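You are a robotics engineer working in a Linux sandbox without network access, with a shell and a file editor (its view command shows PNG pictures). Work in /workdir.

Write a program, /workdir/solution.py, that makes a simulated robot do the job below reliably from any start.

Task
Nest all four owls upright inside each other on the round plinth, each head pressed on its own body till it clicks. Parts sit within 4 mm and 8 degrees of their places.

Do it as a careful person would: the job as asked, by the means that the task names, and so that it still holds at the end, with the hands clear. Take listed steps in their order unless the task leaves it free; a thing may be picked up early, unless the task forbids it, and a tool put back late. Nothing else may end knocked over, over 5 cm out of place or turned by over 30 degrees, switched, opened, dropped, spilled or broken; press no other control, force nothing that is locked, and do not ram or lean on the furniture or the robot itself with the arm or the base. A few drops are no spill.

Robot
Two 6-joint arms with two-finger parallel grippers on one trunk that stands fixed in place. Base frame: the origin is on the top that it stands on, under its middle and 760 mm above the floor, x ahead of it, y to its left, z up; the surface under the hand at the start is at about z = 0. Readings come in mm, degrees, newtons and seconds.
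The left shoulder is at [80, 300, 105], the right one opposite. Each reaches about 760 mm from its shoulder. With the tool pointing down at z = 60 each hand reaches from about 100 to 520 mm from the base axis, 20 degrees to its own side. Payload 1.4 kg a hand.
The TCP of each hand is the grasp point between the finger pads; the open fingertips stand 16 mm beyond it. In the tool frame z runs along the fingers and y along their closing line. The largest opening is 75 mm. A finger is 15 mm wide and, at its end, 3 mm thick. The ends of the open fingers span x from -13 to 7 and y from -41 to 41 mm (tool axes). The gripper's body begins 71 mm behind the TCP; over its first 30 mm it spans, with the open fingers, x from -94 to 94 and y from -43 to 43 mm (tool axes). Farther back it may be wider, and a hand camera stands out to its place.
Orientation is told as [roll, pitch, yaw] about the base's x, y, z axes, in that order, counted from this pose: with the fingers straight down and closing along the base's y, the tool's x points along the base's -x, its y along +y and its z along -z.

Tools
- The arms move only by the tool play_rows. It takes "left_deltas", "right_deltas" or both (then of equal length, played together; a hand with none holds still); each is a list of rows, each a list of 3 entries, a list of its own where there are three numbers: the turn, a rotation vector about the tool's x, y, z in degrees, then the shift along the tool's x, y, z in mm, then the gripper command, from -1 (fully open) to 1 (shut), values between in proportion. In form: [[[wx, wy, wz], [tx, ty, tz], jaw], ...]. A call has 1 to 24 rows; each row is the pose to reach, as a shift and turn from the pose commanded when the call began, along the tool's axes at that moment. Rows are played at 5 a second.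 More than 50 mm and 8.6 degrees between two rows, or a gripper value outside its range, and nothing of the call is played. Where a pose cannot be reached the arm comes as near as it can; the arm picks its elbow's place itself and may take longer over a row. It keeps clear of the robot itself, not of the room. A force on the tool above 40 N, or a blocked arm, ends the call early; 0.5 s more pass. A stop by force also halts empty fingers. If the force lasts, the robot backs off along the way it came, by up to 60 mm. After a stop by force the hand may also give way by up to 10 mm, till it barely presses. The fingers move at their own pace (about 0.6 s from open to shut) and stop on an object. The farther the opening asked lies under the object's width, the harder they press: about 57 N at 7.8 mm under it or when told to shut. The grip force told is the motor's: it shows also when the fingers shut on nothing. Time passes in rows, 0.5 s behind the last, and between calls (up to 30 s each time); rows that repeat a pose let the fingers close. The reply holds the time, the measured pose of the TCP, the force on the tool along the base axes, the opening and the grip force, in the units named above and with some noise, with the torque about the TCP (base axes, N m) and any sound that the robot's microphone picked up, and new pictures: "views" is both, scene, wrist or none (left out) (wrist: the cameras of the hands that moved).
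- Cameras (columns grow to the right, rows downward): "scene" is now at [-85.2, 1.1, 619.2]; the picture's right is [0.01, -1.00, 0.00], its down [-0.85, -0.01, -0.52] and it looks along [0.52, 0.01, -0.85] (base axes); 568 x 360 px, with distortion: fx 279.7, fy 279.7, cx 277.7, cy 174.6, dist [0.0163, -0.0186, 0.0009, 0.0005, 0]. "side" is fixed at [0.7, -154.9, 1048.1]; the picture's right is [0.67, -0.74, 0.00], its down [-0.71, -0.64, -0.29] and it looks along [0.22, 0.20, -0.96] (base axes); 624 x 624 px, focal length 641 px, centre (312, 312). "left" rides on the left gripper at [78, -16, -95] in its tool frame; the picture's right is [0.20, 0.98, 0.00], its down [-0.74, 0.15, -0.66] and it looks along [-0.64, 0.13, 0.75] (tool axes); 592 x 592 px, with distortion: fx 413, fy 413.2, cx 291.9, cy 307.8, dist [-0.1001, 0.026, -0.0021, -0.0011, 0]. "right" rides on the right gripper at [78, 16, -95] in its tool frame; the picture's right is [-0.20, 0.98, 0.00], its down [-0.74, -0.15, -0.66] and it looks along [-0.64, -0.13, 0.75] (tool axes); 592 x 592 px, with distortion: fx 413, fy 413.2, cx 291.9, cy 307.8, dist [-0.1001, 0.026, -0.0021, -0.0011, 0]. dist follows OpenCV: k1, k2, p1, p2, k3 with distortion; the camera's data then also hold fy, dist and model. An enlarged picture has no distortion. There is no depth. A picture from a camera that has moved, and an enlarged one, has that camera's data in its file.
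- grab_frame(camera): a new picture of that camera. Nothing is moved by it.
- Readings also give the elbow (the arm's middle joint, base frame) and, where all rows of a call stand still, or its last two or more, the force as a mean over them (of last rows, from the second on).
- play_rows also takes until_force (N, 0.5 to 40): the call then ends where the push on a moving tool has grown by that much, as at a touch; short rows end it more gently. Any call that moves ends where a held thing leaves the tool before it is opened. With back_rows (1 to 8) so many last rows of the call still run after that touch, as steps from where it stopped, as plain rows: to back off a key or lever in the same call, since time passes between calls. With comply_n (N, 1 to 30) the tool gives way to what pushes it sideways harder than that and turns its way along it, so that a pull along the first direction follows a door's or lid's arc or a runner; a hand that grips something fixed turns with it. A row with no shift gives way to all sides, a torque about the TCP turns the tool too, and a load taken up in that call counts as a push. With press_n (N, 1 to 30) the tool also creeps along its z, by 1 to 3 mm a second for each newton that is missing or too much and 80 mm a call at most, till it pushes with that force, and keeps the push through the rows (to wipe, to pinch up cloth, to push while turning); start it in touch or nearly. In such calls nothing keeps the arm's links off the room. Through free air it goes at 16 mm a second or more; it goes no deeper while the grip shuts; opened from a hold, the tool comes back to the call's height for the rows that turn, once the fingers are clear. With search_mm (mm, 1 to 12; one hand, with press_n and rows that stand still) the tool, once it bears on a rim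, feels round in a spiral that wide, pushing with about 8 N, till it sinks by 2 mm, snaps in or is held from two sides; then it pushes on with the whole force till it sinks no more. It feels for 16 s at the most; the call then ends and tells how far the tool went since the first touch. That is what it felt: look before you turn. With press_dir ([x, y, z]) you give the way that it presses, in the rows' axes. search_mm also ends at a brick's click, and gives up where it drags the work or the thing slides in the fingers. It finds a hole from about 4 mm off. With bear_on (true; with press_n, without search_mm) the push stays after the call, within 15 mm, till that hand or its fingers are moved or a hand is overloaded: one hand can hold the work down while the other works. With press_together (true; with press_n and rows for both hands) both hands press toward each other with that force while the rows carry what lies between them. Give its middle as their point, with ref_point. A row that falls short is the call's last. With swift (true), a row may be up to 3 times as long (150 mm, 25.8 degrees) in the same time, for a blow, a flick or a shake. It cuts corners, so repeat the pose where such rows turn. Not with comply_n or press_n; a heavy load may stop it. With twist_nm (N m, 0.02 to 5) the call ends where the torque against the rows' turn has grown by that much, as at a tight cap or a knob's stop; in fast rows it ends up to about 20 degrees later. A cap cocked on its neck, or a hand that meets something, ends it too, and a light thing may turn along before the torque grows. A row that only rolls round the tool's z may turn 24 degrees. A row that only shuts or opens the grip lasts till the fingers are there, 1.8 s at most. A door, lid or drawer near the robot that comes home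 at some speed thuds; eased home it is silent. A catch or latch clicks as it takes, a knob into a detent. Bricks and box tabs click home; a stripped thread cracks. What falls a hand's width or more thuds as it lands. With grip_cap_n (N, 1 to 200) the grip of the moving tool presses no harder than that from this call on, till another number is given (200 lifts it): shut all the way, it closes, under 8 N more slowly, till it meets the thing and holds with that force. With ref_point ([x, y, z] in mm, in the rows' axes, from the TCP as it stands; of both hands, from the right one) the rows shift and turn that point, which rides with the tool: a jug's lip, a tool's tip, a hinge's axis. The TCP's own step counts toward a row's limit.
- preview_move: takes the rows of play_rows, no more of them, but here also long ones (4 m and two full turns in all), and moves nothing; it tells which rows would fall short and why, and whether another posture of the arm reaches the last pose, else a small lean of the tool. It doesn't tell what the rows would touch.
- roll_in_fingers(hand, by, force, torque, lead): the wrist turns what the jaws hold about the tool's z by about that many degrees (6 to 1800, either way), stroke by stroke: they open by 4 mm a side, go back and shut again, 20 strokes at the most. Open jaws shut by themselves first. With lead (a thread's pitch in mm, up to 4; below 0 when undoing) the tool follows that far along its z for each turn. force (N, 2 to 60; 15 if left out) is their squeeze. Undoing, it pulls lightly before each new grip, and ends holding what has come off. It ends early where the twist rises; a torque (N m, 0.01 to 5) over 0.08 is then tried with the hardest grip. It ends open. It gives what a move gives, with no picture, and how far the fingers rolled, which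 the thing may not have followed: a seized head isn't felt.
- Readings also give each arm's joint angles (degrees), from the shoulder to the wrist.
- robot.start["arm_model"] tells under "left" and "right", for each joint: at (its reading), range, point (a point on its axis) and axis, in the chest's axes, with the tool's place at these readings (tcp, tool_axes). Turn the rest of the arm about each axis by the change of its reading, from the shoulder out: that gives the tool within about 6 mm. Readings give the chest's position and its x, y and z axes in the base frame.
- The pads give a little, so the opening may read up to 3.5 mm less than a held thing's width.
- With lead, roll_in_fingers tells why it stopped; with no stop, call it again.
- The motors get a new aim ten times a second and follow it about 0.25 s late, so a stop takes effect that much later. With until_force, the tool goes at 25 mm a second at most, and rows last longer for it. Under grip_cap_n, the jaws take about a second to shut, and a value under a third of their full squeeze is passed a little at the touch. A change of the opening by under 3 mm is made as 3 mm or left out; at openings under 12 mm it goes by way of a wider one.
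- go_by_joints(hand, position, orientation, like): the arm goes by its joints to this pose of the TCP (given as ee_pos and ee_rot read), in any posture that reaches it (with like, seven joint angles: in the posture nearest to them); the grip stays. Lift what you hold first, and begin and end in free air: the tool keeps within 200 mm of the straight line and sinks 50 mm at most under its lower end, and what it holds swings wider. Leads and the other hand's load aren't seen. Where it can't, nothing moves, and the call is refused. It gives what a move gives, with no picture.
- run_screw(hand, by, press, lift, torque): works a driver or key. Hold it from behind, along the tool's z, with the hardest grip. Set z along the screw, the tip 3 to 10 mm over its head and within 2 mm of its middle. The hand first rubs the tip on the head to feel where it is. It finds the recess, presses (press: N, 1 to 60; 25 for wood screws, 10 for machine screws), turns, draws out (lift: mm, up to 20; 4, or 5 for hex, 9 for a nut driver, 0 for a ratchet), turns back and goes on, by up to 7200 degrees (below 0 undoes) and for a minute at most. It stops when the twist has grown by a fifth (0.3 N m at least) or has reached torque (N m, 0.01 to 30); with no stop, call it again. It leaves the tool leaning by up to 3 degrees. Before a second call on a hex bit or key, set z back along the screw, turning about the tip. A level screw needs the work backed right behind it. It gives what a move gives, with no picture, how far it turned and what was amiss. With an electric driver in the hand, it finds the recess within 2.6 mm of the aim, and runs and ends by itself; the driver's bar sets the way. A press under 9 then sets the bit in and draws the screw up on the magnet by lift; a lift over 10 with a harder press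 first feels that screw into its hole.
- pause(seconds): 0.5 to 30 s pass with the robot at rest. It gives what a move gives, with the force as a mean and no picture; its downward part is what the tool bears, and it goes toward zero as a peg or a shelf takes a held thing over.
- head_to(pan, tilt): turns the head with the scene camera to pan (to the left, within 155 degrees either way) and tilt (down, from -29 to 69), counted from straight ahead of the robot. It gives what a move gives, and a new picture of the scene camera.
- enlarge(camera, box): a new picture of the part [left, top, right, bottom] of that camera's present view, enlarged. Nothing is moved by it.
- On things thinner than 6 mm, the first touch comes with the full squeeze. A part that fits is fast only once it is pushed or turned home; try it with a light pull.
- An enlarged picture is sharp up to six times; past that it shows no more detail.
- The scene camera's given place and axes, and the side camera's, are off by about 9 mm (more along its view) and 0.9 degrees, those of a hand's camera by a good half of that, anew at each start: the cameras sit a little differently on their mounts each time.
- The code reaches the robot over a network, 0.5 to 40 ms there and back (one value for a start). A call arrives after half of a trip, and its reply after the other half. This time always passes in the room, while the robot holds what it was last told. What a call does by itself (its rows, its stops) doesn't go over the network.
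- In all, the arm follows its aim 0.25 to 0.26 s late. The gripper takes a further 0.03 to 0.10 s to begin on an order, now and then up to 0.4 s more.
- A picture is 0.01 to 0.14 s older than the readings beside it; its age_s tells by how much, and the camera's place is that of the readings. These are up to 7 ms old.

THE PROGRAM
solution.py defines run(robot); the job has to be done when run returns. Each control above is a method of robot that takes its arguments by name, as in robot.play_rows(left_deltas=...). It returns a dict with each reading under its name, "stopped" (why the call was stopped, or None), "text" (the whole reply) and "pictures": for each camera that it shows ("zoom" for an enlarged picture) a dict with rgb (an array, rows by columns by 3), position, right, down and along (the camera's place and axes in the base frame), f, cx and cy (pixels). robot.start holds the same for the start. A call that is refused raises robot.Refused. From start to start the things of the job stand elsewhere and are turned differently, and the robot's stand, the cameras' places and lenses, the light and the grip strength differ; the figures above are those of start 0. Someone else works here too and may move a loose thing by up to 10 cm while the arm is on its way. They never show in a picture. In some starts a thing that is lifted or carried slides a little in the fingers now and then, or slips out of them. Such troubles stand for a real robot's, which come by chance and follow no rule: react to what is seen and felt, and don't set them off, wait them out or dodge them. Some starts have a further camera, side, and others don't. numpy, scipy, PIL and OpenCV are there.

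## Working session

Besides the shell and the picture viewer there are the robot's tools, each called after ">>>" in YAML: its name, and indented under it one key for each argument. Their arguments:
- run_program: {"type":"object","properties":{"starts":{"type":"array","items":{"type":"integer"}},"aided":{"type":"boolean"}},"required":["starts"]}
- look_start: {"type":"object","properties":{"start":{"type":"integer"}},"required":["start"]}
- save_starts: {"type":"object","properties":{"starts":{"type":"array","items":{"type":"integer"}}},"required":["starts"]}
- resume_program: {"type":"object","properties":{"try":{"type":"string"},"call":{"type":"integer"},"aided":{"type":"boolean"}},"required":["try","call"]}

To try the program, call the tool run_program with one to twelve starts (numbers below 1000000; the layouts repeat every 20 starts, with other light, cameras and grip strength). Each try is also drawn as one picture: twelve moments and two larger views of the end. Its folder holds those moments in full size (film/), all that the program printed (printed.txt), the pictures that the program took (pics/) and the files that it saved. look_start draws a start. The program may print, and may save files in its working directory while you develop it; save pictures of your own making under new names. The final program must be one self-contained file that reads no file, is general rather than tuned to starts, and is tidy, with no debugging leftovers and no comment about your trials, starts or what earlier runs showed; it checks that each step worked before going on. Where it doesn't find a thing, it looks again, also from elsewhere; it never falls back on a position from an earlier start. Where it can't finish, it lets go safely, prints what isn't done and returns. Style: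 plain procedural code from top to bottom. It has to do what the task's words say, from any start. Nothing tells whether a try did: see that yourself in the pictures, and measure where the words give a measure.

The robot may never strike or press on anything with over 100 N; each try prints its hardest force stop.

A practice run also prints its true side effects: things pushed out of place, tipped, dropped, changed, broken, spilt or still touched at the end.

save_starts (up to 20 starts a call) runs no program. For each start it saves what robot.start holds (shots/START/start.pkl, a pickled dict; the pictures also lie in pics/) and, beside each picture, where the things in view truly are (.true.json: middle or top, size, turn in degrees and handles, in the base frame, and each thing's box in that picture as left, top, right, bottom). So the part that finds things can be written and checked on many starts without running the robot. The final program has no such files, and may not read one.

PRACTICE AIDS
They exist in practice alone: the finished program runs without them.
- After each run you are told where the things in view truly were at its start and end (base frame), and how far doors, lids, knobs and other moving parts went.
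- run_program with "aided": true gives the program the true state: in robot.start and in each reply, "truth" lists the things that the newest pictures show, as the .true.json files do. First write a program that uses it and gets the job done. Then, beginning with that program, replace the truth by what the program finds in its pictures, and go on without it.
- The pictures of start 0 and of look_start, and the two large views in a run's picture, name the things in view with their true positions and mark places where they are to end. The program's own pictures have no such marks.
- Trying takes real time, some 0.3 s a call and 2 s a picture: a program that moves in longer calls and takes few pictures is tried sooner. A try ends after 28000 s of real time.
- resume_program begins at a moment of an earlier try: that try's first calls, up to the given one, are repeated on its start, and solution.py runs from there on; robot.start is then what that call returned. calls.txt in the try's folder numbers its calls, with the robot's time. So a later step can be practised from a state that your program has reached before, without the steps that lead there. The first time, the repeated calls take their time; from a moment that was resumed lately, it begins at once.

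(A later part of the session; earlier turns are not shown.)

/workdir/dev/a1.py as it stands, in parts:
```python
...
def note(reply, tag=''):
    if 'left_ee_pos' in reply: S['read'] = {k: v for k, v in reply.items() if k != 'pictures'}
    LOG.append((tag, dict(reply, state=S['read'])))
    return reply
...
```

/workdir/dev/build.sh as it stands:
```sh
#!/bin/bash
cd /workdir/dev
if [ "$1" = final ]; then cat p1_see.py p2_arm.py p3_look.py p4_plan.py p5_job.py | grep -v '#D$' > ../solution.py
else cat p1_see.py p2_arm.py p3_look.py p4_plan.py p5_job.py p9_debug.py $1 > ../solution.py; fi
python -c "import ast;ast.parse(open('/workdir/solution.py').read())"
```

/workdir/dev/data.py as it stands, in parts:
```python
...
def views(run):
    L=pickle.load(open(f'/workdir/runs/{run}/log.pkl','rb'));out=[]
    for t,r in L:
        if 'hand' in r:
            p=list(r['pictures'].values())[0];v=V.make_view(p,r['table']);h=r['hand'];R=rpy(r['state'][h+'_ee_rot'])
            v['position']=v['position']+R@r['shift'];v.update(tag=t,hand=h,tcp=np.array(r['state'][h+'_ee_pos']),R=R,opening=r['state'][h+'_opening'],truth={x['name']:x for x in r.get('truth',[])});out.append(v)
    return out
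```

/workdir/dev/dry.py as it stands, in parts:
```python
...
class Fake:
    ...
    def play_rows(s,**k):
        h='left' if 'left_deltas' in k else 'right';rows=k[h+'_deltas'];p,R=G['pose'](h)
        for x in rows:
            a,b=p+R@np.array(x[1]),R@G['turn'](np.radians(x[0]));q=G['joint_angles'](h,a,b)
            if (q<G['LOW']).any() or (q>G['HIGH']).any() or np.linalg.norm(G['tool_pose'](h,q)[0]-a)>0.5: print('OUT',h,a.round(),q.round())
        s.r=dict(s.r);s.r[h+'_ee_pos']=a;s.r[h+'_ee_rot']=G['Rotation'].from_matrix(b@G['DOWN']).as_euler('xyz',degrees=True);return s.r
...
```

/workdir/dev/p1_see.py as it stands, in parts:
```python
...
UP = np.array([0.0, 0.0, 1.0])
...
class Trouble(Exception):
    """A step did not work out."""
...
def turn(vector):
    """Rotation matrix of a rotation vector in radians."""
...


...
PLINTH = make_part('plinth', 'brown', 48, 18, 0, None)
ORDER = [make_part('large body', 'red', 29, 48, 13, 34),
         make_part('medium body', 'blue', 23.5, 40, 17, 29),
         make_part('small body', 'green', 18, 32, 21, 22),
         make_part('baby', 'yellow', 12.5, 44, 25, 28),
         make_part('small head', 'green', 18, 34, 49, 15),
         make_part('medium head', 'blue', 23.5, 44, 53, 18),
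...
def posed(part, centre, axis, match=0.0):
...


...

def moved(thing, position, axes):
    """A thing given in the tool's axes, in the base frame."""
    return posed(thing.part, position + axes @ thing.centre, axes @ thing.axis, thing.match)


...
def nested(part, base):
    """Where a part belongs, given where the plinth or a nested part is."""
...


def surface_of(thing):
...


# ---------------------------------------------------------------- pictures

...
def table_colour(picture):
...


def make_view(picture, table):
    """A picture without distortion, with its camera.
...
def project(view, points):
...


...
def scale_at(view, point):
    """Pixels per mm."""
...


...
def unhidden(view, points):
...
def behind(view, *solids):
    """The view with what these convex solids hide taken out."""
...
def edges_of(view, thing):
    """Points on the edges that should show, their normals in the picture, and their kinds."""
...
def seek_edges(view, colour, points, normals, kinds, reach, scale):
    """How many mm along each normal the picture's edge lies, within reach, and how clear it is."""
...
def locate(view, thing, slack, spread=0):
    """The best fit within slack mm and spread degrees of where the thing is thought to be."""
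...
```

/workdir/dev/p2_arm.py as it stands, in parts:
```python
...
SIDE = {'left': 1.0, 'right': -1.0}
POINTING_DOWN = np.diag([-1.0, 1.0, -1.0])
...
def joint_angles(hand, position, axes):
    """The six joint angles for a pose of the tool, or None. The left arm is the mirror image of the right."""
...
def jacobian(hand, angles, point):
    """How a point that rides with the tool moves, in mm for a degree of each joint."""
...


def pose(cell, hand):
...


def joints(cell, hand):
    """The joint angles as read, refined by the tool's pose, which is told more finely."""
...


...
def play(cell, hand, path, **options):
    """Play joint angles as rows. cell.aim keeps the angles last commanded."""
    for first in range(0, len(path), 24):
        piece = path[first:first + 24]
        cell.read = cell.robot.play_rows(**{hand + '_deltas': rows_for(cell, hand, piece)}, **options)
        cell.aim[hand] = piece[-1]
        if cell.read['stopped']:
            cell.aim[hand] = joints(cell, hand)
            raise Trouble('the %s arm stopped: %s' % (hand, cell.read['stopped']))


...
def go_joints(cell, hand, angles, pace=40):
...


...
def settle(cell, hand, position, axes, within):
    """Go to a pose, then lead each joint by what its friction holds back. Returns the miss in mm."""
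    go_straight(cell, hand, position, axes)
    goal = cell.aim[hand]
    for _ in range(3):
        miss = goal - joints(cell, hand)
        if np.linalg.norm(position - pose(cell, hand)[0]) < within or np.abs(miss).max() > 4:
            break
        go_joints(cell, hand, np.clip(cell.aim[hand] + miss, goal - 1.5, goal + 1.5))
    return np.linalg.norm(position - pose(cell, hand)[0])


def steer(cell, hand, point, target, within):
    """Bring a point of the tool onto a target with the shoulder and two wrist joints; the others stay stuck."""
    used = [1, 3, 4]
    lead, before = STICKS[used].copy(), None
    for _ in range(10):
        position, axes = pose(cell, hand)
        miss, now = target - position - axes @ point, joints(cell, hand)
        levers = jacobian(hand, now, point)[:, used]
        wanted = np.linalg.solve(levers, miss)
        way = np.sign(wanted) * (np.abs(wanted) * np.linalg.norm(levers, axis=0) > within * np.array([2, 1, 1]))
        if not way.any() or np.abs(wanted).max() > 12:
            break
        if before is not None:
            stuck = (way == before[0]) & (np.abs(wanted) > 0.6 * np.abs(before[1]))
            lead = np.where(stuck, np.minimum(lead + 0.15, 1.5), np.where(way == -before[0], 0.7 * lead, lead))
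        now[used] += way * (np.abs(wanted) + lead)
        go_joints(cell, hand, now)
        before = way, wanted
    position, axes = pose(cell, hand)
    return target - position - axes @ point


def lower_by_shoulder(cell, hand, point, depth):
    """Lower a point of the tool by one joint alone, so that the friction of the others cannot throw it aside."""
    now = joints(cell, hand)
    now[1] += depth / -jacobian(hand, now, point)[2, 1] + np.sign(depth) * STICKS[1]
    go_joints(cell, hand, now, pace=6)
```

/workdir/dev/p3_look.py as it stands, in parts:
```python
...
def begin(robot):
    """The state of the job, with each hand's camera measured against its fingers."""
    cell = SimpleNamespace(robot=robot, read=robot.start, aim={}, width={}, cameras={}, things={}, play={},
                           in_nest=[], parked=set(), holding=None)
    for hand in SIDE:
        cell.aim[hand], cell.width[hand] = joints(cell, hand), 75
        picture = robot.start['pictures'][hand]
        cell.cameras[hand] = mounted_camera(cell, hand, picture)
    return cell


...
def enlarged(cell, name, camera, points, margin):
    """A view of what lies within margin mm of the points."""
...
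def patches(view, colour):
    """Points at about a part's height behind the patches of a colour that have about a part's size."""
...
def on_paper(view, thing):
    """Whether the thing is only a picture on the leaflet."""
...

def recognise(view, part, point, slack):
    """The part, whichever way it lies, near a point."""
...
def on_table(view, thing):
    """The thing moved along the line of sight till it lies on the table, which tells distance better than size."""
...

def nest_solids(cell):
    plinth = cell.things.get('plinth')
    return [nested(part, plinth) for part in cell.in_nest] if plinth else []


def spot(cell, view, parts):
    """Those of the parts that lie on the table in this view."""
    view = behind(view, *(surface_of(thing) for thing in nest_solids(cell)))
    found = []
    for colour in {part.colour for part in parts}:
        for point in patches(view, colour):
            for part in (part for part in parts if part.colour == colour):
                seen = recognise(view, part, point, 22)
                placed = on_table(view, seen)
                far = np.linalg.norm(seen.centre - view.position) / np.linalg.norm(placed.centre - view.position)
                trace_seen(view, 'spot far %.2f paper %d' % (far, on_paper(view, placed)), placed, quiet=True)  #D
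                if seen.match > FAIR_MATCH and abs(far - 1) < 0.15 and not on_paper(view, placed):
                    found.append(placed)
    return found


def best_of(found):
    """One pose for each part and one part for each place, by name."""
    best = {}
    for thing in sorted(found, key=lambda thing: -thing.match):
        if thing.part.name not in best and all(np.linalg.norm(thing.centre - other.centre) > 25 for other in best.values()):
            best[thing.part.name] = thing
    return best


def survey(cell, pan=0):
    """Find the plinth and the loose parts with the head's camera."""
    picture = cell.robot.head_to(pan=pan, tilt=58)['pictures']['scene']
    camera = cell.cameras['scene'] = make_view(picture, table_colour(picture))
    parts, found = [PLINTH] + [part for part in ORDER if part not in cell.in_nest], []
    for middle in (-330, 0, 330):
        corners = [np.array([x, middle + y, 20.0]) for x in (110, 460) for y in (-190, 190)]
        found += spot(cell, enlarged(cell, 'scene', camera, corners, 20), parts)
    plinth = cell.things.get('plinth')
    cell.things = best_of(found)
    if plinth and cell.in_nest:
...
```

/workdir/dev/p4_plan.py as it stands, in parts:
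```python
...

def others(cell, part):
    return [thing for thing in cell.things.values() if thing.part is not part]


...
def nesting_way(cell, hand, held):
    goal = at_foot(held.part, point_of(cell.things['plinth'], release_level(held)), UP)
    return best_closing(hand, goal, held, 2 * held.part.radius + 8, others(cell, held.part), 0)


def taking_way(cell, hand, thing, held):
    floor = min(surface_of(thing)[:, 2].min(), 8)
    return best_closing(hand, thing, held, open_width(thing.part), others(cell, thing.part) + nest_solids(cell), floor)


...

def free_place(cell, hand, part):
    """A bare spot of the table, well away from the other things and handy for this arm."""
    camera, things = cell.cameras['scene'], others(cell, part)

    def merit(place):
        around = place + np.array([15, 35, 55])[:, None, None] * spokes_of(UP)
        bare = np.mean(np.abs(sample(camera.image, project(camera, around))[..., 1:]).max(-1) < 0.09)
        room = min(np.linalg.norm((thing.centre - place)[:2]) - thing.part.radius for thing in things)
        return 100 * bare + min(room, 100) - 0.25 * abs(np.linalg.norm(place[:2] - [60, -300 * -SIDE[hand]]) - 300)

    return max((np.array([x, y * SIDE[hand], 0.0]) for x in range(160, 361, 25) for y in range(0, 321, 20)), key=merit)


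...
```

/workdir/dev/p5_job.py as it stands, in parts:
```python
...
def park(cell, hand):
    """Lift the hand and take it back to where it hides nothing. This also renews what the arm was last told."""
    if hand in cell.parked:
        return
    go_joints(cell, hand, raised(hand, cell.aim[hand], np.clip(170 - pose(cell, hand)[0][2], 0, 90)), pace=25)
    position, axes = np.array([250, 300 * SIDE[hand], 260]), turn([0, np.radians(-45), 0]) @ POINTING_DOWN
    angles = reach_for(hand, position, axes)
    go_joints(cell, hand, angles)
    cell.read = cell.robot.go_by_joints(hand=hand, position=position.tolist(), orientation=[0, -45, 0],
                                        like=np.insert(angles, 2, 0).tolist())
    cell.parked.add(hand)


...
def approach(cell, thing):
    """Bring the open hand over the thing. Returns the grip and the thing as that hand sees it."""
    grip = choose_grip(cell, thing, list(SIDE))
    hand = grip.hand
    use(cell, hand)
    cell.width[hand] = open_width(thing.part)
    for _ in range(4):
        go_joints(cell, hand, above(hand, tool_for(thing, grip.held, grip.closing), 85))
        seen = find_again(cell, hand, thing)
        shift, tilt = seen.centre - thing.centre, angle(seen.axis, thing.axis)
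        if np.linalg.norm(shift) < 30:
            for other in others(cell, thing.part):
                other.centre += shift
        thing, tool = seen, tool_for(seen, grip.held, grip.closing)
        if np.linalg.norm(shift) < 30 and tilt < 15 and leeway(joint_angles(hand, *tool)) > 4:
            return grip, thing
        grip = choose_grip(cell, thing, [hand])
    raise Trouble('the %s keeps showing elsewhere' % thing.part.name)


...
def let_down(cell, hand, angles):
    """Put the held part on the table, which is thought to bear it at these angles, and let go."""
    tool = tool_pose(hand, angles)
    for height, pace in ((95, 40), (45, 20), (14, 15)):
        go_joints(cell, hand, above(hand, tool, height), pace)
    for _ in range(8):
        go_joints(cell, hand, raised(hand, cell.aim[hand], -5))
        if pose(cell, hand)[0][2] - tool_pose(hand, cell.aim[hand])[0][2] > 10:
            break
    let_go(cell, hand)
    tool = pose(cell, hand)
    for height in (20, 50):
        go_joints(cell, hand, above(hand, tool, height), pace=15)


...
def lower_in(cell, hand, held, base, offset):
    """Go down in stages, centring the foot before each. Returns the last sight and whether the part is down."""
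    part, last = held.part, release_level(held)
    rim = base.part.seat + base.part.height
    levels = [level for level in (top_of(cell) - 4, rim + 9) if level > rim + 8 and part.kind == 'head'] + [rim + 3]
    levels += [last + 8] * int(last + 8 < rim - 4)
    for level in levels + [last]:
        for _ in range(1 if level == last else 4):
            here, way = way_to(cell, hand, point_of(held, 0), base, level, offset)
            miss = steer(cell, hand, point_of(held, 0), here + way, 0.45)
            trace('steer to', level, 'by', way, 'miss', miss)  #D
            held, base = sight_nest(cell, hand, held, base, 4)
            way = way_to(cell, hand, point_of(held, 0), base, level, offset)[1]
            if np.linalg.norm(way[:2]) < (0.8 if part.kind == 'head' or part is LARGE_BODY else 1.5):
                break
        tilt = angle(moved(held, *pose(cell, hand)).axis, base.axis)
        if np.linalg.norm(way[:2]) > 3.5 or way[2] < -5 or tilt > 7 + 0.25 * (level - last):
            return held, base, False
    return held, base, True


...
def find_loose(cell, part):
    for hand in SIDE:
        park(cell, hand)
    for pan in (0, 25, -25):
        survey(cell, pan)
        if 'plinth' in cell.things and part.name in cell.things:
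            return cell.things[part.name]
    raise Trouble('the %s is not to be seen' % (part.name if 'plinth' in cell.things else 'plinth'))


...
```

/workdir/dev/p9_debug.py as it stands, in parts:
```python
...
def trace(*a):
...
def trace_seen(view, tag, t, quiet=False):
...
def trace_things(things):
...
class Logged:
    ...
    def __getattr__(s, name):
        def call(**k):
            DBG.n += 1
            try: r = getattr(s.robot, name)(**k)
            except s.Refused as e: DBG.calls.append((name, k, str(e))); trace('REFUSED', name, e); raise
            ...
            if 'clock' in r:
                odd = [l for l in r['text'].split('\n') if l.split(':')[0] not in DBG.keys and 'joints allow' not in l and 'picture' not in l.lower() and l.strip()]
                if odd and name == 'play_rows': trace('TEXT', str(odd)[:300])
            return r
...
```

>>> run_program:
  starts: [0]
  aided: true

```text
start 0: the program ran to its end; ended at 242 s after 99 calls; force stops 0; side effects: none; picture: runs/011_start0/film.png
truly, at the start (base frame, mm): large owl body middle [348.0, -235.0, 32.0], turned -105.0 degrees; medium owl body middle [228.0, -101.0, 28.0], turned 88.0 degrees; small owl body middle [326.0, -101.0, 24.0], turned 38.0 degrees; baby owl middle [280.0, -195.0, 30.0], turned 149.0 degrees; large owl head middle [257.0, 287.0, 34.0], turned -105.0 degrees; medium owl head middle [282.0, 110.0, 26.0], turned -64.0 degrees; small owl head middle [202.0, 154.0, 25.0], turned -10.0 degrees; milk jug middle [445.0, 405.0, 50.0], turned -170.0 degrees; owl body board middle [300.0, -185.0, 4.0], turned -90.0 degrees; teapot lid middle [599.0, 283.0, 129.0], turned 110.0 degrees; leaflet middle [585.0, -210.0, 133.0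], turned -90.0 degrees; teapot middle [600.0, 280.0, 59.0], turned 110.0 degrees; owl head board middle [223.0, 213.0, 4.0], turned -83.0 degrees; poetry book middle [350.0, -510.0, 33.0], turned 85.0 degrees; travel book middle [350.0, -510.0, 12.0], turned 98.0 degrees; sugar bowl lid middle [530.0, 80.0, 76.0], turned 90.0 degrees
truly, at the end (base frame, mm): large owl body middle [300.0, 10.0, 37.0], turned -75.0 degrees; medium owl body middle [228.0, -101.0, 28.0], turned 88.0 degrees; small owl body middle [326.0, -101.0, 24.0], turned 38.0 degrees; baby owl middle [280.0, -195.0, 30.0], turned 149.0 degrees; large owl head middle [257.0, 287.0, 34.0], turned -105.0 degrees; medium owl head middle [282.0, 110.0, 26.0], turned -64.0 degrees; small owl head middle [202.0, 154.0, 25.0], turned -10.0 degrees; owl head board middle [223.0, 213.0, 4.0], turned -83.0 degrees; owl body board middle [300.0, -185.0, 4.0], turned -90.0 degrees; milk jug middle [445.0, 405.0, 50.0], turned -170.0 degrees; poetry book middle [350.0, -510.0, 33.0], turned 85.0 degrees; travel book middle [350.0, -510.0, 12.0], turned 98.0 degrees; water jug middle [290.0, 620.0, 105.0], turned 110.0 degrees; teapot lid middle [599.0, 283.0, 129.0], turned 110.0 degrees; kettle lid middle [534.0, 546.0, 215.0], turned to -0.0 degrees (shut 0.0, open 82.0); owl plinth middle [300.0, 10.0, 9.0], turned -90.0 degrees
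truly, parts that move: kettle lid turns from 0 (shut) to 82 (open) degrees: -0 at the start, -0 to -0 on the way, -0 at the end
medium body: no grip reaches the medium body
medium body: no grip reaches the medium body
medium body: no grip reaches the medium body
medium body: no grip reaches the medium body
medium body: no grip reaches the medium body
medium body: no grip reaches the medium body
medium body: no grip reaches the medium body
medium body: no grip reaches the medium body
Not done: medium body, small body, baby, small head, medium head, large head
```

```bash
cd /workdir/runs/011_start0; head -75 trace.txt | cut -c1-220
```

```text
0 camera left [-11.4 0.9 15.5] 0.85
0 camera right [-3.8 -0.3 -2.0] 0.99
0 ===== large body 0.00
8    spot far 1.01 paper 0 small body [336.7 -97.7 20.7] [0.00 -0.06 1.00] m 0.87
8    spot far 1.02 paper 0 small head [333.9 -96.3 21.0] [-0.14 0.02 -0.99] m 0.65
8    spot far 1.02 paper 0 large body [284.7 -551.4 36.0] [0.04 -0.65 0.76] m 0.41
8    spot far 1.00 paper 0 large body [359.4 -234.8 28.1] [0.00 0.00 1.00] m 0.88
8    spot far 1.00 paper 0 large head [359.5 -234.6 37.2] [-0.20 0.14 0.97] m 0.63
8    spot far 1.00 paper 0 baby [290.7 -194.4 26.5] [-0.04 0.05 1.00] m 0.81
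8    spot far 1.00 paper 0 medium body [237.0 -98.7 24.4] [0.02 0.01 1.00] m 0.89
8    spot far 1.03 paper 0 medium head [232.9 -97.4 26.0] [-0.13 -0.05 -0.99] m 0.66
9    spot far 0.98 paper 0 small body [210.4 158.9 17.3] [-0.06 -0.05 -1.00] m 0.65
9    spot far 0.95 paper 0 small head [207.6 158.0 24.7] [-0.07 0.22 0.97] m 0.71
9    spot far 0.98 paper 0 small body [338.7 -99.3 21.2] [-0.09 0.02 1.00] m 0.78
9    spot far 1.02 paper 0 small head [334.3 -98.4 27.2] [-0.43 0.09 0.90] m 0.53
9    spot far 1.00 paper 0 plinth [307.9 13.4 9.3] [-0.01 -0.00 1.00] m 0.91
9    spot far 1.00 paper 0 large body [359.2 -234.9 28.2] [0.01 0.01 1.00] m 0.89
9    spot far 1.00 paper 0 large head [358.8 -234.5 37.5] [-0.21 0.14 0.97] m 0.63
9    spot far 1.01 paper 0 baby [290.7 -194.4 26.4] [-0.02 0.04 1.00] m 0.85
9    spot far 1.02 paper 0 medium body [278.2 111.0 32.1] [0.87 0.23 -0.43] m 0.73
9    spot far 1.01 paper 0 medium head [286.9 113.3 30.2] [0.20 -0.03 0.98] m 0.90
9    spot far 0.97 paper 0 medium body [239.2 -99.6 24.9] [-0.04 0.03 1.00] m 0.70
9    spot far 1.02 paper 0 medium head [229.8 -97.0 36.2] [-0.67 0.19 0.72] m 0.48
10    spot far 0.97 paper 0 small body [207.9 157.4 20.5] [-0.18 -0.20 -0.96] m 0.60
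10    spot far 1.00 paper 0 small head [200.1 153.7 27.0] [-0.85 -0.38 0.37] m 0.68
10    spot far 1.01 paper 0 large body [261.9 291.7 29.1] [-0.19 0.01 -0.98] m 0.80
10    spot far 1.02 paper 0 large head [261.7 289.9 37.6] [0.26 0.02 0.97] m 0.87
10    spot far 1.02 paper 0 baby [239.5 294.7 23.9] [0.43 0.50 -0.75] m 0.41
10    spot far 1.00 paper 0 medium body [286.0 113.3 24.9] [-0.22 0.02 -0.97] m 1.00
10    spot far 1.01 paper 0 medium head [286.7 113.1 30.9] [0.23 -0.03 0.97] m 1.00
10   thing medium body [286.0 113.0 25.0] tilt 167 m 1.00 true [228.0, -101.0, 28.0] 0
10   thing plinth [308.0 13.0 9.0] tilt 0 m 0.91 true [300.0, 10.0, 9.0] 0
10   thing large body [359.0 -235.0 28.0] tilt 0 m 0.89 true [348.0, -235.0, 32.0] 0
10   thing small body [337.0 -98.0 21.0] tilt 3 m 0.87 true [326.0, -101.0, 24.0] 0
10   thing large head [262.0 290.0 38.0] tilt 15 m 0.87 true [257.0, 287.0, 34.0] 16
10   thing baby [291.0 -194.0 26.0] tilt 3 m 0.85 true [280.0, -195.0, 30.0] 0
10   thing small head [208.0 158.0 25.0] tilt 13 m 0.71 true [202.0, 154.0, 25.0] 0
10   thing medium head [233.0 -97.0 26.0] tilt 172 m 0.66 true [282.0, 110.0, 26.0] 12
11 grip right cost 0.0 lean 18 q [12.0 3.0 119.0 41.0 89.0 -3.0] stopover None
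13    again large body [343.4 -247.1 26.0] [0.06 0.08 0.99] m 0.92
15    follow large body [345.0 -244.1 28.1] [0.06 0.08 1.00] m 0.85
19    follow large body [347.3 -241.0 27.2] [0.06 0.08 1.00] m 0.80
21 pinch miss [-0.5 0.4 1.4]
22 TEXT ['left_mean force: [-0.04, -0.87, 0.66]', 'right_mean force: [0.46, 0.1, 0.7]']
24    follow large body [347.5 -238.3 118.6] [0.07 0.08 0.99] m 0.89
24 held [3.4 0.0 20.0] [-0.30 0.01 -0.95] open 57.20
25 TEXT ['left_mean force: [0.06, -1.12, 0.51]', 'right_mean force: [-0.36, -0.02, -1.35]']
28    nest foot 62.5 off [-15.1 6.9] tilt 10.5 m 0.82 0.87 base [310.2 -6.5 2.9] [0.00 0.09]
30    nest foot 32.2 off [-1.6 5.4] tilt 3.4 m 0.86 0.95 base [310.7 -5.9 5.3] [0.00 0.09]
40 steer to 21 by [1.6 -5.4 -11.2] miss [0.7 1.4 1.2]
41    nest foot 18.6 off [1.0 -2.2] tilt 2.2 m 0.88 0.94 base [309.1 -3.9 5.8] [0.01 0.09]
47 steer to 21 by [-1.0 2.2 2.4] miss [-0.11 -0.35 -0.53]
48    nest foot 21.9 off [0.06 -0.13] tilt 2.4 m 0.86 0.93 base [309.1 -3.7 5.7] [0.01 0.09]
58 steer to 13.50 by [-0.1 0.1 -8.4] miss [-0.6 0.3 -1.2]
59    nest foot 14.3 off [0.09 0.03] tilt 1.2 m 0.88 0.95 base [309.3 -3.7 6.0] [0.01 0.09]
61 TEXT ['left_mean force: [-0.16, -0.75, 0.59]', 'right_mean force: [0.33, 0.3, 0.66]']
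64    inspect seated 1 foot 13.7 off [0.11 -0.08] tilt 0.1 m 0.87 0.94 base [310.5 -10.4 3.2] [0.00 0.08]
64 ===== medium body 71.30
69    spot far 1.03 paper 0 small body [336.9 -98.2 20.5] [-0.01 -0.04 1.00] m 0.90
69    spot far 1.02 paper 0 small head [333.8 -96.2 21.0] [-0.14 0.02 -0.99] m 0.65
69    spot far 1.01 paper 0 large head [284.5 -548.3 31.8] [-0.04 0.59 -0.81] m 0.40
69    spot far 0.98 paper 0 large head [424.7 -478.3 32.3] [-0.74 0.05 -0.67] m 0.42
69    spot far 1.05 paper 0 baby [290.9 -195.0 26.3] [0.03 0.02 1.00] m 0.91
69    spot far 1.00 paper 0 medium body [237.0 -98.6 24.3] [0.02 0.01 1.00] m 0.89
69    spot far 1.03 paper 0 medium head [232.9 -97.3 26.0] [-0.13 -0.04 -0.99] m 0.67
70    spot far 1.01 paper 0 small body [204.6 156.1 25.4] [0.83 0.34 -0.44] m 0.64
70    spot far 0.95 paper 0 small head [207.7 158.0 24.4] [-0.06 0.20 0.98] m 0.71
70    spot far 0.98 paper 0 small body [338.7 -99.4 21.1] [-0.09 0.03 1.00] m 0.78
70    spot far 1.02 paper 0 small head [334.1 -98.3 27.3] [-0.44 0.11 0.89] m 0.52
70    spot far 1.00 paper 0 plinth [307.9 13.4 9.4] [-0.01 -0.00 1.00] m 0.65
70    spot far 1.01 paper 0 large head [309.9 14.7 31.0] [0.13 0.09 -0.99] m 0.71
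70    spot far 1.02 paper 0 baby [290.8 -194.7 26.2] [-0.00 0.02 1.00] m 0.91
70    spot far 1.00 paper 0 medium body [286.7 113.7 23.9] [-0.17 0.02 -0.98] m 0.90
70    spot far 1.01 paper 0 medium head [287.1 113.4 29.9] [0.18 -0.04 0.98] m 0.90
70    spot far 1.00 paper 0 medium body [236.9 -98.7 24.4] [0.02 0.00 1.00] m 0.77
```

```bash
cd /workdir/dev; cat > lib.py <<'E'
import pickle,numpy as np,glob,json,sys
exec(''.join(l for f in ('p1_see.py','p2_arm.py','p3_look.py','p4_plan.py','p5_job.py') for l in open('/workdir/dev/'+f) if not l.rstrip().endswith('#D')))
np.set_printoptions(precision=2,suppress=True,linewidth=220)
PARTS={p.name:p for p in ORDER+[PLINTH]}
def rundir(r): return glob.glob('/workdir/runs/%s*'%r)[0]
def load(r): return pickle.load(open(rundir(r)+'/log.pkl','rb'))
def view_of(r,n,calls=None,seen=None):
    if calls is None: calls,seen=load(r)
    cam,p=list(calls[n][2]['pictures'].items())[0]
    e=[s for s in seen if s[0]==n]
    p=dict(p,rgb=cv2.imread('%s/pics/%03d_%s.png'%(rundir(r),n,cam))[...,::-1])
    v=make_view(p,e[0][2]['table'] if e else table_colour(p))
    if e: v.position,v.axes=e[0][2]['position'],e[0][2]['axes']
    return v,[posed(PARTS[a],b,c,d) for s in e for a,b,c,d in s[3]]
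def motions(r):
    calls,_=load(r);aim={};out=[]
    c=SimpleNamespace(read=calls[0][2])
    for h in SIDE: aim[h]=pose(c,h)
    for n,(name,k,rep) in enumerate(calls):
        if isinstance(rep,str) or 'left_ee_pos' not in rep: continue
        new=SimpleNamespace(read=rep)
        if name=='go_by_joints': aim[k['hand']]=np.array(k['position']),Rotation.from_euler('xyz',k['orientation'],degrees=True).as_matrix()@POINTING_DOWN
        if name=='play_rows':
            h='left' if 'left_deltas' in k else 'right';x=k[h+'_deltas'][-1];p,R=aim[h];a0=joint_angles(h,p,R)
            aim[h]=p+R@np.array(x[1]),R@turn(np.radians(x[0]))
            out.append(SimpleNamespace(n=n,hand=h,rows=len(k[h+'_deltas']),a0=a0,a1=joint_angles(h,*aim[h]),q0=joints(c,h),q1=joints(new,h),rep=rep))
            if rep['stopped']: aim[h]=pose(new,h)
        c=new
    return out
def draw(view,things,tag=''):
    img=np.ascontiguousarray(np.clip(view.rgb,0,255).astype(np.uint8))
    for t in things:
        p,n,k=edges_of(view,t);s=scale_at(view,t.centre);m,c=seek_edges(view,t.part.colour,p,n,k,1,s)
        for q,ok,vis in zip(project(view,p),(np.abs(m)<max(0.3,0.9/s))&(c>0.5),unhidden(view,p)):
            if vis: cv2.circle(img,(int(q[0]*4),int(q[1]*4)),4,(0,255,255) if ok else (255,0,255),-1,cv2.LINE_AA,2)
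    cv2.putText(img,tag,(4,22),0,0.7,(255,255,255),2)
    return img
E
cat > mo.py <<'E'
from lib import *
f=lambda v:' '.join('%5.2f'%x for x in v)
for m in motions(sys.argv[1]):
    if int(sys.argv[2])<=m.n<=int(sys.argv[3]): print(m.n,m.hand[0],m.rows,'ask',f(m.a1-m.q0),'| got',f(m.q1-m.q0),'| lag',f(m.a1-m.q1))
E
python mo.py 011 14 62
```

```text
14 r 3 ask  1.58  1.15  8.62 -5.83  3.88  0.17 | got  1.37  1.19  8.35 -5.99  3.34  0.21 | lag  0.21 -0.04  0.27  0.16  0.54 -0.04
16 r 1 ask  0.65  0.53  2.00 -2.39  0.72  0.36 | got  0.28  0.31  1.59 -2.10  0.24  0.18 | lag  0.36  0.22  0.41 -0.29  0.48  0.18
17 r 2 ask  0.09  1.37  4.57 -5.61  0.42 -0.08 | got -0.10  0.94  4.22 -5.16 -0.02 -0.09 | lag  0.19  0.43  0.35 -0.45  0.44  0.01
18 r 1 ask  0.38  0.87  0.70 -0.90  0.88  0.02 | got  0.24  0.58  0.45 -0.65  0.65  0.13 | lag  0.14  0.29  0.24 -0.25  0.24 -0.11
20 r 1 ask  0.00  2.01  0.00 -1.26 -0.96  0.00 | got -0.06  1.81 -0.06 -0.92 -0.54  0.13 | lag  0.06  0.19  0.06 -0.34 -0.43 -0.13
21 r 1 ask -0.00 -0.00  0.00 -0.00 -0.50  0.00 | got -0.05 -0.02 -0.00 -0.18 -0.24 -0.15 | lag  0.05  0.02  0.00  0.18 -0.25  0.15
22 r 1 ask  0.05  0.02  0.00  0.18 -0.25  0.15 | got -0.05 -0.03  0.06 -0.11 -0.19  0.05 | lag  0.10  0.05 -0.05  0.29 -0.06  0.09
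23 r 6 ask  0.40 -2.48 -19.23 21.72  0.09  0.39 | got  0.42 -1.71 -19.21 21.74  0.02  0.41 | lag -0.03 -0.77 -0.02 -0.02  0.07 -0.02
25 r 1 ask -0.03 -0.77 -0.02 -0.02  0.07 -0.02 | got -0.00  0.02 -0.05  0.02 -0.00 -0.00 | lag -0.02 -0.79  0.03 -0.04  0.07 -0.01
26 r 10 ask 38.43  2.63  1.20 -21.51 -0.67  9.07 | got 38.12  2.46  1.20 -20.65 -0.85  8.78 | lag  0.31  0.17  0.00 -0.86  0.18  0.29
27 r 2 ask  0.31  6.54  0.00 -0.86  0.18  0.29 | got  0.47  5.79 -0.06 -0.03  0.42  0.14 | lag -0.16  0.75  0.07 -0.83 -0.24  0.15
29 r 2 ask -0.92 10.06 -7.70  4.53  2.34 -1.46 | got -0.68  9.33 -6.87  4.31  2.08 -1.29 | lag -0.24  0.73 -0.83  0.22  0.26 -0.17
31 r 1 ask -0.00  2.30  0.00  0.46  1.48 -0.00 | got  0.05  1.57 -0.10  0.54  1.09  0.02 | lag -0.05  0.72  0.10 -0.08  0.39 -0.02
32 r 1 ask -0.00  0.81  0.00 -0.51  0.49 -0.00 | got -0.02  0.53  0.03 -0.06  0.02 -0.10 | lag  0.02  0.28 -0.03 -0.45  0.47  0.10
33 r 1 ask -0.00 -0.68  0.00 -0.62  0.56  0.00 | got  0.05 -0.08  0.20 -0.31  0.03  0.05 | lag -0.05 -0.59 -0.20 -0.31  0.53 -0.05
34 r 1 ask -0.00 -0.88  0.00 -0.50  0.79  0.00 | got  0.12 -0.20  0.02 -0.07  0.53  0.01 | lag -0.12 -0.67 -0.02 -0.43  0.26 -0.01
35 r 1 ask -0.00 -0.68  0.00 -0.60  0.00  0.00 | got  0.06 -0.17  0.25 -0.48 -0.04  0.05 | lag -0.06 -0.51 -0.25 -0.13  0.04 -0.05
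36 r 1 ask -0.00  0.00 -0.00  0.48  0.66 -0.00 | got  0.01  0.03 -0.06  0.35  0.35 -0.07 | lag -0.01 -0.03  0.06  0.13  0.31  0.07
37 r 1 ask -0.00 -0.00  0.00 -0.41 -0.57 -0.00 | got  0.02  0.06 -0.08  0.11 -0.10  0.02 | lag -0.02 -0.06  0.08 -0.52 -0.47 -0.02
38 r 1 ask -0.00 -0.83  0.00 -0.59  0.00 -0.00 | got  0.08 -0.11  0.14 -0.42  0.06  0.07 | lag -0.08 -0.72 -0.14 -0.17 -0.06 -0.07
39 r 1 ask  0.00 -0.00  0.00  0.37  0.00  0.00 | got -0.06  0.01  0.13  0.05 -0.03 -0.05 | lag  0.06 -0.01 -0.13  0.32  0.03  0.05
40 r 1 ask -0.00 -0.91  0.00 -0.00  0.00  0.00 | got  0.02 -0.05  0.02  0.14  0.09  0.02 | lag -0.02 -0.86 -0.02 -0.14 -0.09 -0.02
42 r 1 ask  0.00 -0.95  0.00 -0.00 -0.81  0.00 | got -0.07 -0.26  0.02  0.07 -0.60 -0.07 | lag  0.07 -0.69 -0.02 -0.07 -0.21  0.07
43 r 1 ask -0.00 -0.71  0.00 -0.47 -0.35  0.00 | got  0.01 -0.06 -0.02 -0.02  0.01  0.01 | lag -0.01 -0.65  0.02 -0.45 -0.36 -0.01
44 r 1 ask  0.00 -0.00  0.00 -0.58  0.00  0.00 | got  0.03  0.05  0.06 -0.20  0.12  0.03 | lag -0.03 -0.05 -0.06 -0.38 -0.12 -0.03
45 r 1 ask  0.00 -0.72  0.00 -0.00 -0.40  0.00 | got  0.08 -0.03 -0.00  0.42 -0.12  0.08 | lag -0.08 -0.70  0.00 -0.42 -0.28 -0.08
46 r 1 ask  0.00 -0.84  0.00 -0.86  0.00  0.00 | got  0.01 -0.01  0.02 -0.10  0.11  0.01 | lag -0.01 -0.83 -0.02 -0.76 -0.11 -0.01
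47 r 1 ask -0.00 -1.00  0.00 -0.93  0.00  0.00 | got -0.05 -0.33  0.14 -0.53 -0.12  0.02 | lag  0.05 -0.67 -0.14 -0.40  0.12 -0.02
49 r 1 ask  0.00  1.88  0.00 -0.69  0.00  0.00 | got  0.13  0.89  0.26 -0.54  0.12 -0.05 | lag -0.13  0.99 -0.26 -0.15 -0.12  0.05
50 r 1 ask -0.00  0.82  0.00 -0.42  0.00  0.00 | got -0.04  0.12 -0.09  0.07  0.01  0.06 | lag  0.04  0.70  0.09 -0.49 -0.01 -0.06
51 r 1 ask -0.00  0.90  0.00 -0.56  0.00  0.00 | got  0.03 -0.01  0.01 -0.00  0.01  0.03 | lag -0.03  0.91 -0.01 -0.56 -0.01 -0.03
52 r 1 ask -0.00  1.06  0.00 -0.72  0.00  0.00 | got -0.03  0.01 -0.01  0.00 -0.01 -0.03 | lag  0.03  1.05  0.01 -0.72  0.01  0.03
53 r 1 ask -0.00  1.20  0.00 -0.86  0.00  0.00 | got -0.09  0.02 -0.03  0.01  0.00  0.01 | lag  0.09  1.18  0.03 -0.87 -0.00 -0.01
54 r 1 ask -0.00  1.35  0.00 -0.99 -0.44  0.00 | got -0.03  0.01  0.01 -0.03 -0.11 -0.03 | lag  0.03  1.34 -0.01 -0.96 -0.33  0.03
55 r 1 ask  0.00  1.48  0.00 -0.00  0.00  0.00 | got -0.01  0.21 -0.31  0.31  0.08 -0.00 | lag  0.01  1.27  0.31 -0.31 -0.08  0.00
56 r 1 ask -0.00  1.63  0.00 -0.98 -0.50  0.00 | got  0.03  0.30 -0.41  0.31 -0.04 -0.06 | lag -0.03  1.33  0.41 -1.28 -0.46  0.06
57 r 1 ask -0.00  1.66  0.00 -0.00 -0.57  0.00 | got  0.02  0.20 -0.32  0.32 -0.01  0.03 | lag -0.02  1.46  0.32 -0.32 -0.55 -0.03
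58 r 1 ask  0.00  1.68  0.00 -0.00  0.00  0.00 | got -0.05  0.00 -0.01 -0.00 -0.01 -0.05 | lag  0.05  1.67  0.01  0.00  0.01  0.05
60 r 1 ask  0.03  0.28  0.00  0.00  0.01  0.03 | got  0.10  0.01 -0.08  0.09  0.13  0.10 | lag -0.08  0.26  0.09 -0.09 -0.12 -0.08
61 r 1 ask -0.08  0.26  0.09 -0.09 -0.12 -0.08 | got -0.08 -0.02  0.12 -0.22 -0.11 -0.08 | lag -0.00  0.28 -0.03  0.13 -0.01 -0.00
62 r 4 ask -0.00 -6.92  0.00 -0.00  0.00  0.00 | got -0.00 -5.98 -0.10  0.36  0.06  0.10 | lag  0.00 -0.94  0.10 -0.36 -0.06 -0.10
```

```bash
cd /workdir/dev; python - <<'E'
s=open('p3_look.py').read()
a=s.index('def nest_solids(cell):')
s=s[:a]+'''def nest_solids(cell):
    return [nested(part, cell.plinth) for part in cell.in_nest]


def off_nest(cell, point):
    return not cell.in_nest or np.linalg.norm((point - cell.plinth.centre)[:2]) > 45


def identify(cell, view, part, point):
    """The part, if it is what lies on the table at this point, and not a picture or its owl's other half."""
    def merit(thing):
        return thing.match - 0.08 * (thing.axis[2] < -0.5)

    seen = recognise(view, part, point, 25)
    placed = on_table(view, seen)
    far = np.linalg.norm(seen.centre - view.position) / np.linalg.norm(placed.centre - view.position)
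    trace_seen(view, 'spot far %.2f paper %d' % (far, on_paper(view, placed)), seen, quiet=True)  #D
    if seen.match < 0.45 or abs(far - 1) > 0.15 or on_paper(view, placed) or not off_nest(cell, placed.centre):
        return None
    for other in ORDER:
        if other.colour == part.colour and other is not part and other not in cell.in_nest:
            rival = recognise(view, other, point, 25)
            trace('   rival', rival.match, rival.axis)  #D
            if merit(rival) > merit(seen) + 0.03:
                return None
    return posed(part, placed.centre, placed.axis, merit(seen))


def survey(cell, part, pan):
    """Look over the table with the head's camera. Notes the plinth and what is in the way, and returns the part."""
    picture = cell.robot.head_to(pan=pan, tilt=58)['pictures']['scene']
    camera = cell.cameras['scene'] = make_view(picture, table_colour(picture))
    tiles = [enlarged(cell, 'scene', camera, [[x, middle + y, 20.0] for x in (110, 460) for y in (-190, 190)], 20)
             for middle in (-330, 0, 330)]
    if not cell.in_nest:
        plinths = [identify(cell, tile, PLINTH, point) for tile in tiles for point in patches(tile, 'brown')[:4]]
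        cell.plinth = max(filter(None, plinths), key=lambda thing: thing.match, default=None)
        if cell.plinth is None:
            return None
        cell.plinth.axis = UP
    cell.bias, cell.obstacles, places = np.zeros(3), [], []
    for tile in tiles:
        tile = behind(tile, *(surface_of(thing) for thing in nest_solids(cell)))
        for colour in ('red', 'blue', 'green', 'yellow'):
            loose = [other for other in ORDER if other.colour == colour and other not in cell.in_nest]
            for point in patches(tile, colour) if loose else []:
                rough = max((locate(tile, posed(other, point, UP), 22) for other in loose), key=lambda thing: thing.match)
                if rough.match > 0.3 and off_nest(cell, point):
                    cell.obstacles.append(on_table(tile, rough))
                if colour == part.colour and off_nest(cell, point) and all(np.linalg.norm(point - p) > 15 for p in places):
                    places.append(point)
    found = []
    for point in sorted(places, key=lambda point: np.linalg.norm(point - cell.plinth.centre))[:8]:
        view = behind(enlarged(cell, 'scene', camera, [point], 58), *(surface_of(thing) for thing in nest_solids(cell)))
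        found.append(identify(cell, view, part, point))
        if found[-1] and found[-1].match > 0.75:
            break
    thing = max(filter(None, found), key=lambda thing: thing.match, default=None)
    if thing:
        cell.obstacles = [other for other in cell.obstacles if np.linalg.norm(other.centre - thing.centre) > part.radius + 5]
        trace_things([thing, cell.plinth]); trace('   obstacles', *(o.centre[:2].round() for o in cell.obstacles))  #D
    return thing


'''
s=s.replace("cameras={}, things={}, play={},\n                           in_nest=[],","cameras={}, plinth=None, obstacles=[],\n                           bias=np.zeros(3), play={}, in_nest=[],")
open('p3_look.py','w').write(s)
s=open('p4_plan.py').read()
s=s.replace('''def others(cell, part):
    return [thing for thing in cell.things.values() if thing.part is not part]
''','''def in_the_way(cell):
    """All that stands on the table, shifted by the bias that the hand's camera has shown against the head's."""
    return [posed(thing.part, thing.centre + cell.bias, thing.axis)
            for thing in cell.obstacles + [cell.plinth] + nest_solids(cell)]
''')
s=s.replace("cell.things['plinth']","cell.plinth").replace("others(cell, held.part), 0)","cell.obstacles, 0)").replace("others(cell, thing.part) + nest_solids(cell)","in_the_way(cell)").replace("others(cell, part)","in_the_way(cell)")
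s=s.replace("floor = min(surface_of(thing)[:, 2].min(), 8)","floor = min(surface_of(thing)[:, 2].min(), 8 + cell.bias[2])")
s=s.replace("[60, -300 * -SIDE[hand]]","[60, 300 * SIDE[hand]]").replace("free_place(cell, hand, part)","free_place(cell, hand)")
open('p4_plan.py','w').write(s)
s=open('p5_job.py').read()
s=s.replace("cell.things['plinth']","cell.plinth")
s=s.replace('''            for other in others(cell, thing.part):
                other.centre += shift
''','''            cell.bias = cell.bias + shift
''')
s=s.replace('''        survey(cell, pan)
        if 'plinth' in cell.things and part.name in cell.things:
            return cell.things[part.name]
    raise Trouble('the %s is not to be seen' % (part.name if 'plinth' in cell.things else 'plinth'))''','''        thing = survey(cell, part, pan)
        if thing:
            return thing
    raise Trouble('the %s is not to be seen' % (part.name if cell.plinth else 'plinth'))''')
s=s.replace("for _ in range(8):\n        try:","for _ in range(3):\n        try:")
open('p5_job.py','w').write(s)
s=open('p2_arm.py').read()
a=s.index('def steer(');b=s.index('def lower_by_shoulder')
s=s[:a]+'''def steer(cell, hand, point, target, within, tries=10):
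    """Bring a point of the tool onto a target with the shoulder and two wrist joints; the others stay stuck."""
    used = [1, 3, 4]
    lead, before = np.array([0.55, 0.33, 0.28]), None
    for _ in range(tries):
        position, axes = pose(cell, hand)
        miss, now = target - position - axes @ point, joints(cell, hand)
        levers = jacobian(hand, now, point)[:, used]
        if np.linalg.norm(miss[:2]) < within and abs(miss[2]) < 1.8:
            break
        if abs(miss[2]) < 1.8:
            wanted = np.append(0, np.linalg.solve(levers[:2, 1:], miss[:2]))
        else:
            wanted = np.linalg.solve(levers, miss)
        way = np.sign(wanted) * (np.abs(wanted) * np.linalg.norm(levers, axis=0) > 0.7 * within)
        if not way.any() or np.abs(wanted).max() > 15:
            break
        if before is not None:
            stuck = (way != 0) & (way == before[0]) & (np.abs(wanted) > 0.6 * np.abs(before[1]))
            lead = np.where(stuck, np.minimum(lead + 0.12, 1.2), np.where(way * before[0] < 0, 0.8 * lead, lead))
        aim = now + 0.4 * np.clip(cell.aim[hand] - now, -0.7, 0.7)
        aim[used] = np.where(way != 0, now[used] + wanted + way * lead, aim[used])
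        go_joints(cell, hand, aim, pace=8)
        before = way, wanted
    position, axes = pose(cell, hand)
    return target - position - axes @ point


'''+s[b:]
open('p2_arm.py','w').write(s)
s=open('p5_job.py').read()
s=s.replace("here + way, 0.45)","here + way, 0.5, 4 if level == last else 10)")
open('p5_job.py','w').write(s)
s=open('p9_debug.py').read()
s=s.replace("and 'joints allow' not in l","and 'joints allow' not in l and 'mean force' not in l")
open('p9_debug.py','w').write(s)
E
./build.sh
```

```text
(no output)
```

>>> run_program:
  starts: [0]
  aided: true

```text
start 0: the program ran to its end; ended at 251 s after 332 calls; force stops 0; side effects: none; picture: runs/012_start0/film.png
truly, at the start (base frame, mm): large owl body middle [348.0, -235.0, 32.0], turned -105.0 degrees; medium owl body middle [228.0, -101.0, 28.0], turned 88.0 degrees; small owl body middle [326.0, -101.0, 24.0], turned 38.0 degrees; baby owl middle [280.0, -195.0, 30.0], turned 149.0 degrees; large owl head middle [257.0, 287.0, 34.0], turned -105.0 degrees; medium owl head middle [282.0, 110.0, 26.0], turned -64.0 degrees; small owl head middle [202.0, 154.0, 25.0], turned -10.0 degrees; milk jug middle [445.0, 405.0, 50.0], turned -170.0 degrees; owl body board middle [300.0, -185.0, 4.0], turned -90.0 degrees; teapot lid middle [599.0, 283.0, 129.0], turned 110.0 degrees; leaflet middle [585.0, -210.0, 133.0], turned -90.0 degrees; teapot middle [600.0, 280.0, 59.0], turned 110.0 degrees; owl head board middle [223.0, 213.0, 4.0], turned -83.0 degrees; poetry book middle [350.0, -510.0, 33.0], turned 85.0 degrees; travel book middle [350.0, -510.0, 12.0], turned 98.0 degrees; sugar bowl lid middle [530.0, 80.0, 76.0], turned 90.0 degrees
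truly, at the end (base frame, mm): large owl body middle [300.0, 10.0, 37.0], turned -75.0 degrees; medium owl body middle [301.0, 11.0, 37.0], turned 104.0 degrees; small owl body middle [301.0, 11.0, 37.0], turned 55.0 degrees; baby owl middle [300.0, 10.0, 47.0], turned 168.0 degrees; large owl head middle [257.0, 287.0, 34.0], turned -105.0 degrees; medium owl head middle [282.0, 110.0, 26.0], turned -64.0 degrees; small owl head middle [202.0, 154.0, 25.0], turned -10.0 degrees; owl head board middle [223.0, 213.0, 4.0], turned -83.0 degrees; owl body board middle [300.0, -185.0, 4.0], turned -90.0 degrees; milk jug middle [445.0, 405.0, 50.0], turned -170.0 degrees; poetry book middle [350.0, -510.0, 33.0], turned 85.0 degrees; travel book middle [350.0, -510.0, 12.0], turned 98.0 degrees; water jug middle [290.0, 620.0, 105.0], turned 110.0 degrees; teapot lid middle [599.0, 283.0, 129.0], turned 110.0 degrees; kettle lid middle [534.0, 546.0, 215.0], turned to -0.0 degrees (shut 0.0, open 82.0); owl plinth middle [300.0, 10.0, 9.0], turned -90.0 degrees
truly, parts that move: kettle lid turns from 0 (shut) to 82 (open) degrees: -0 at the start, -0 to -0 on the way, -0 at the end
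baby: the baby does not go in
baby: no grip reaches the baby
Not done: baby, small head, medium head, large head
```

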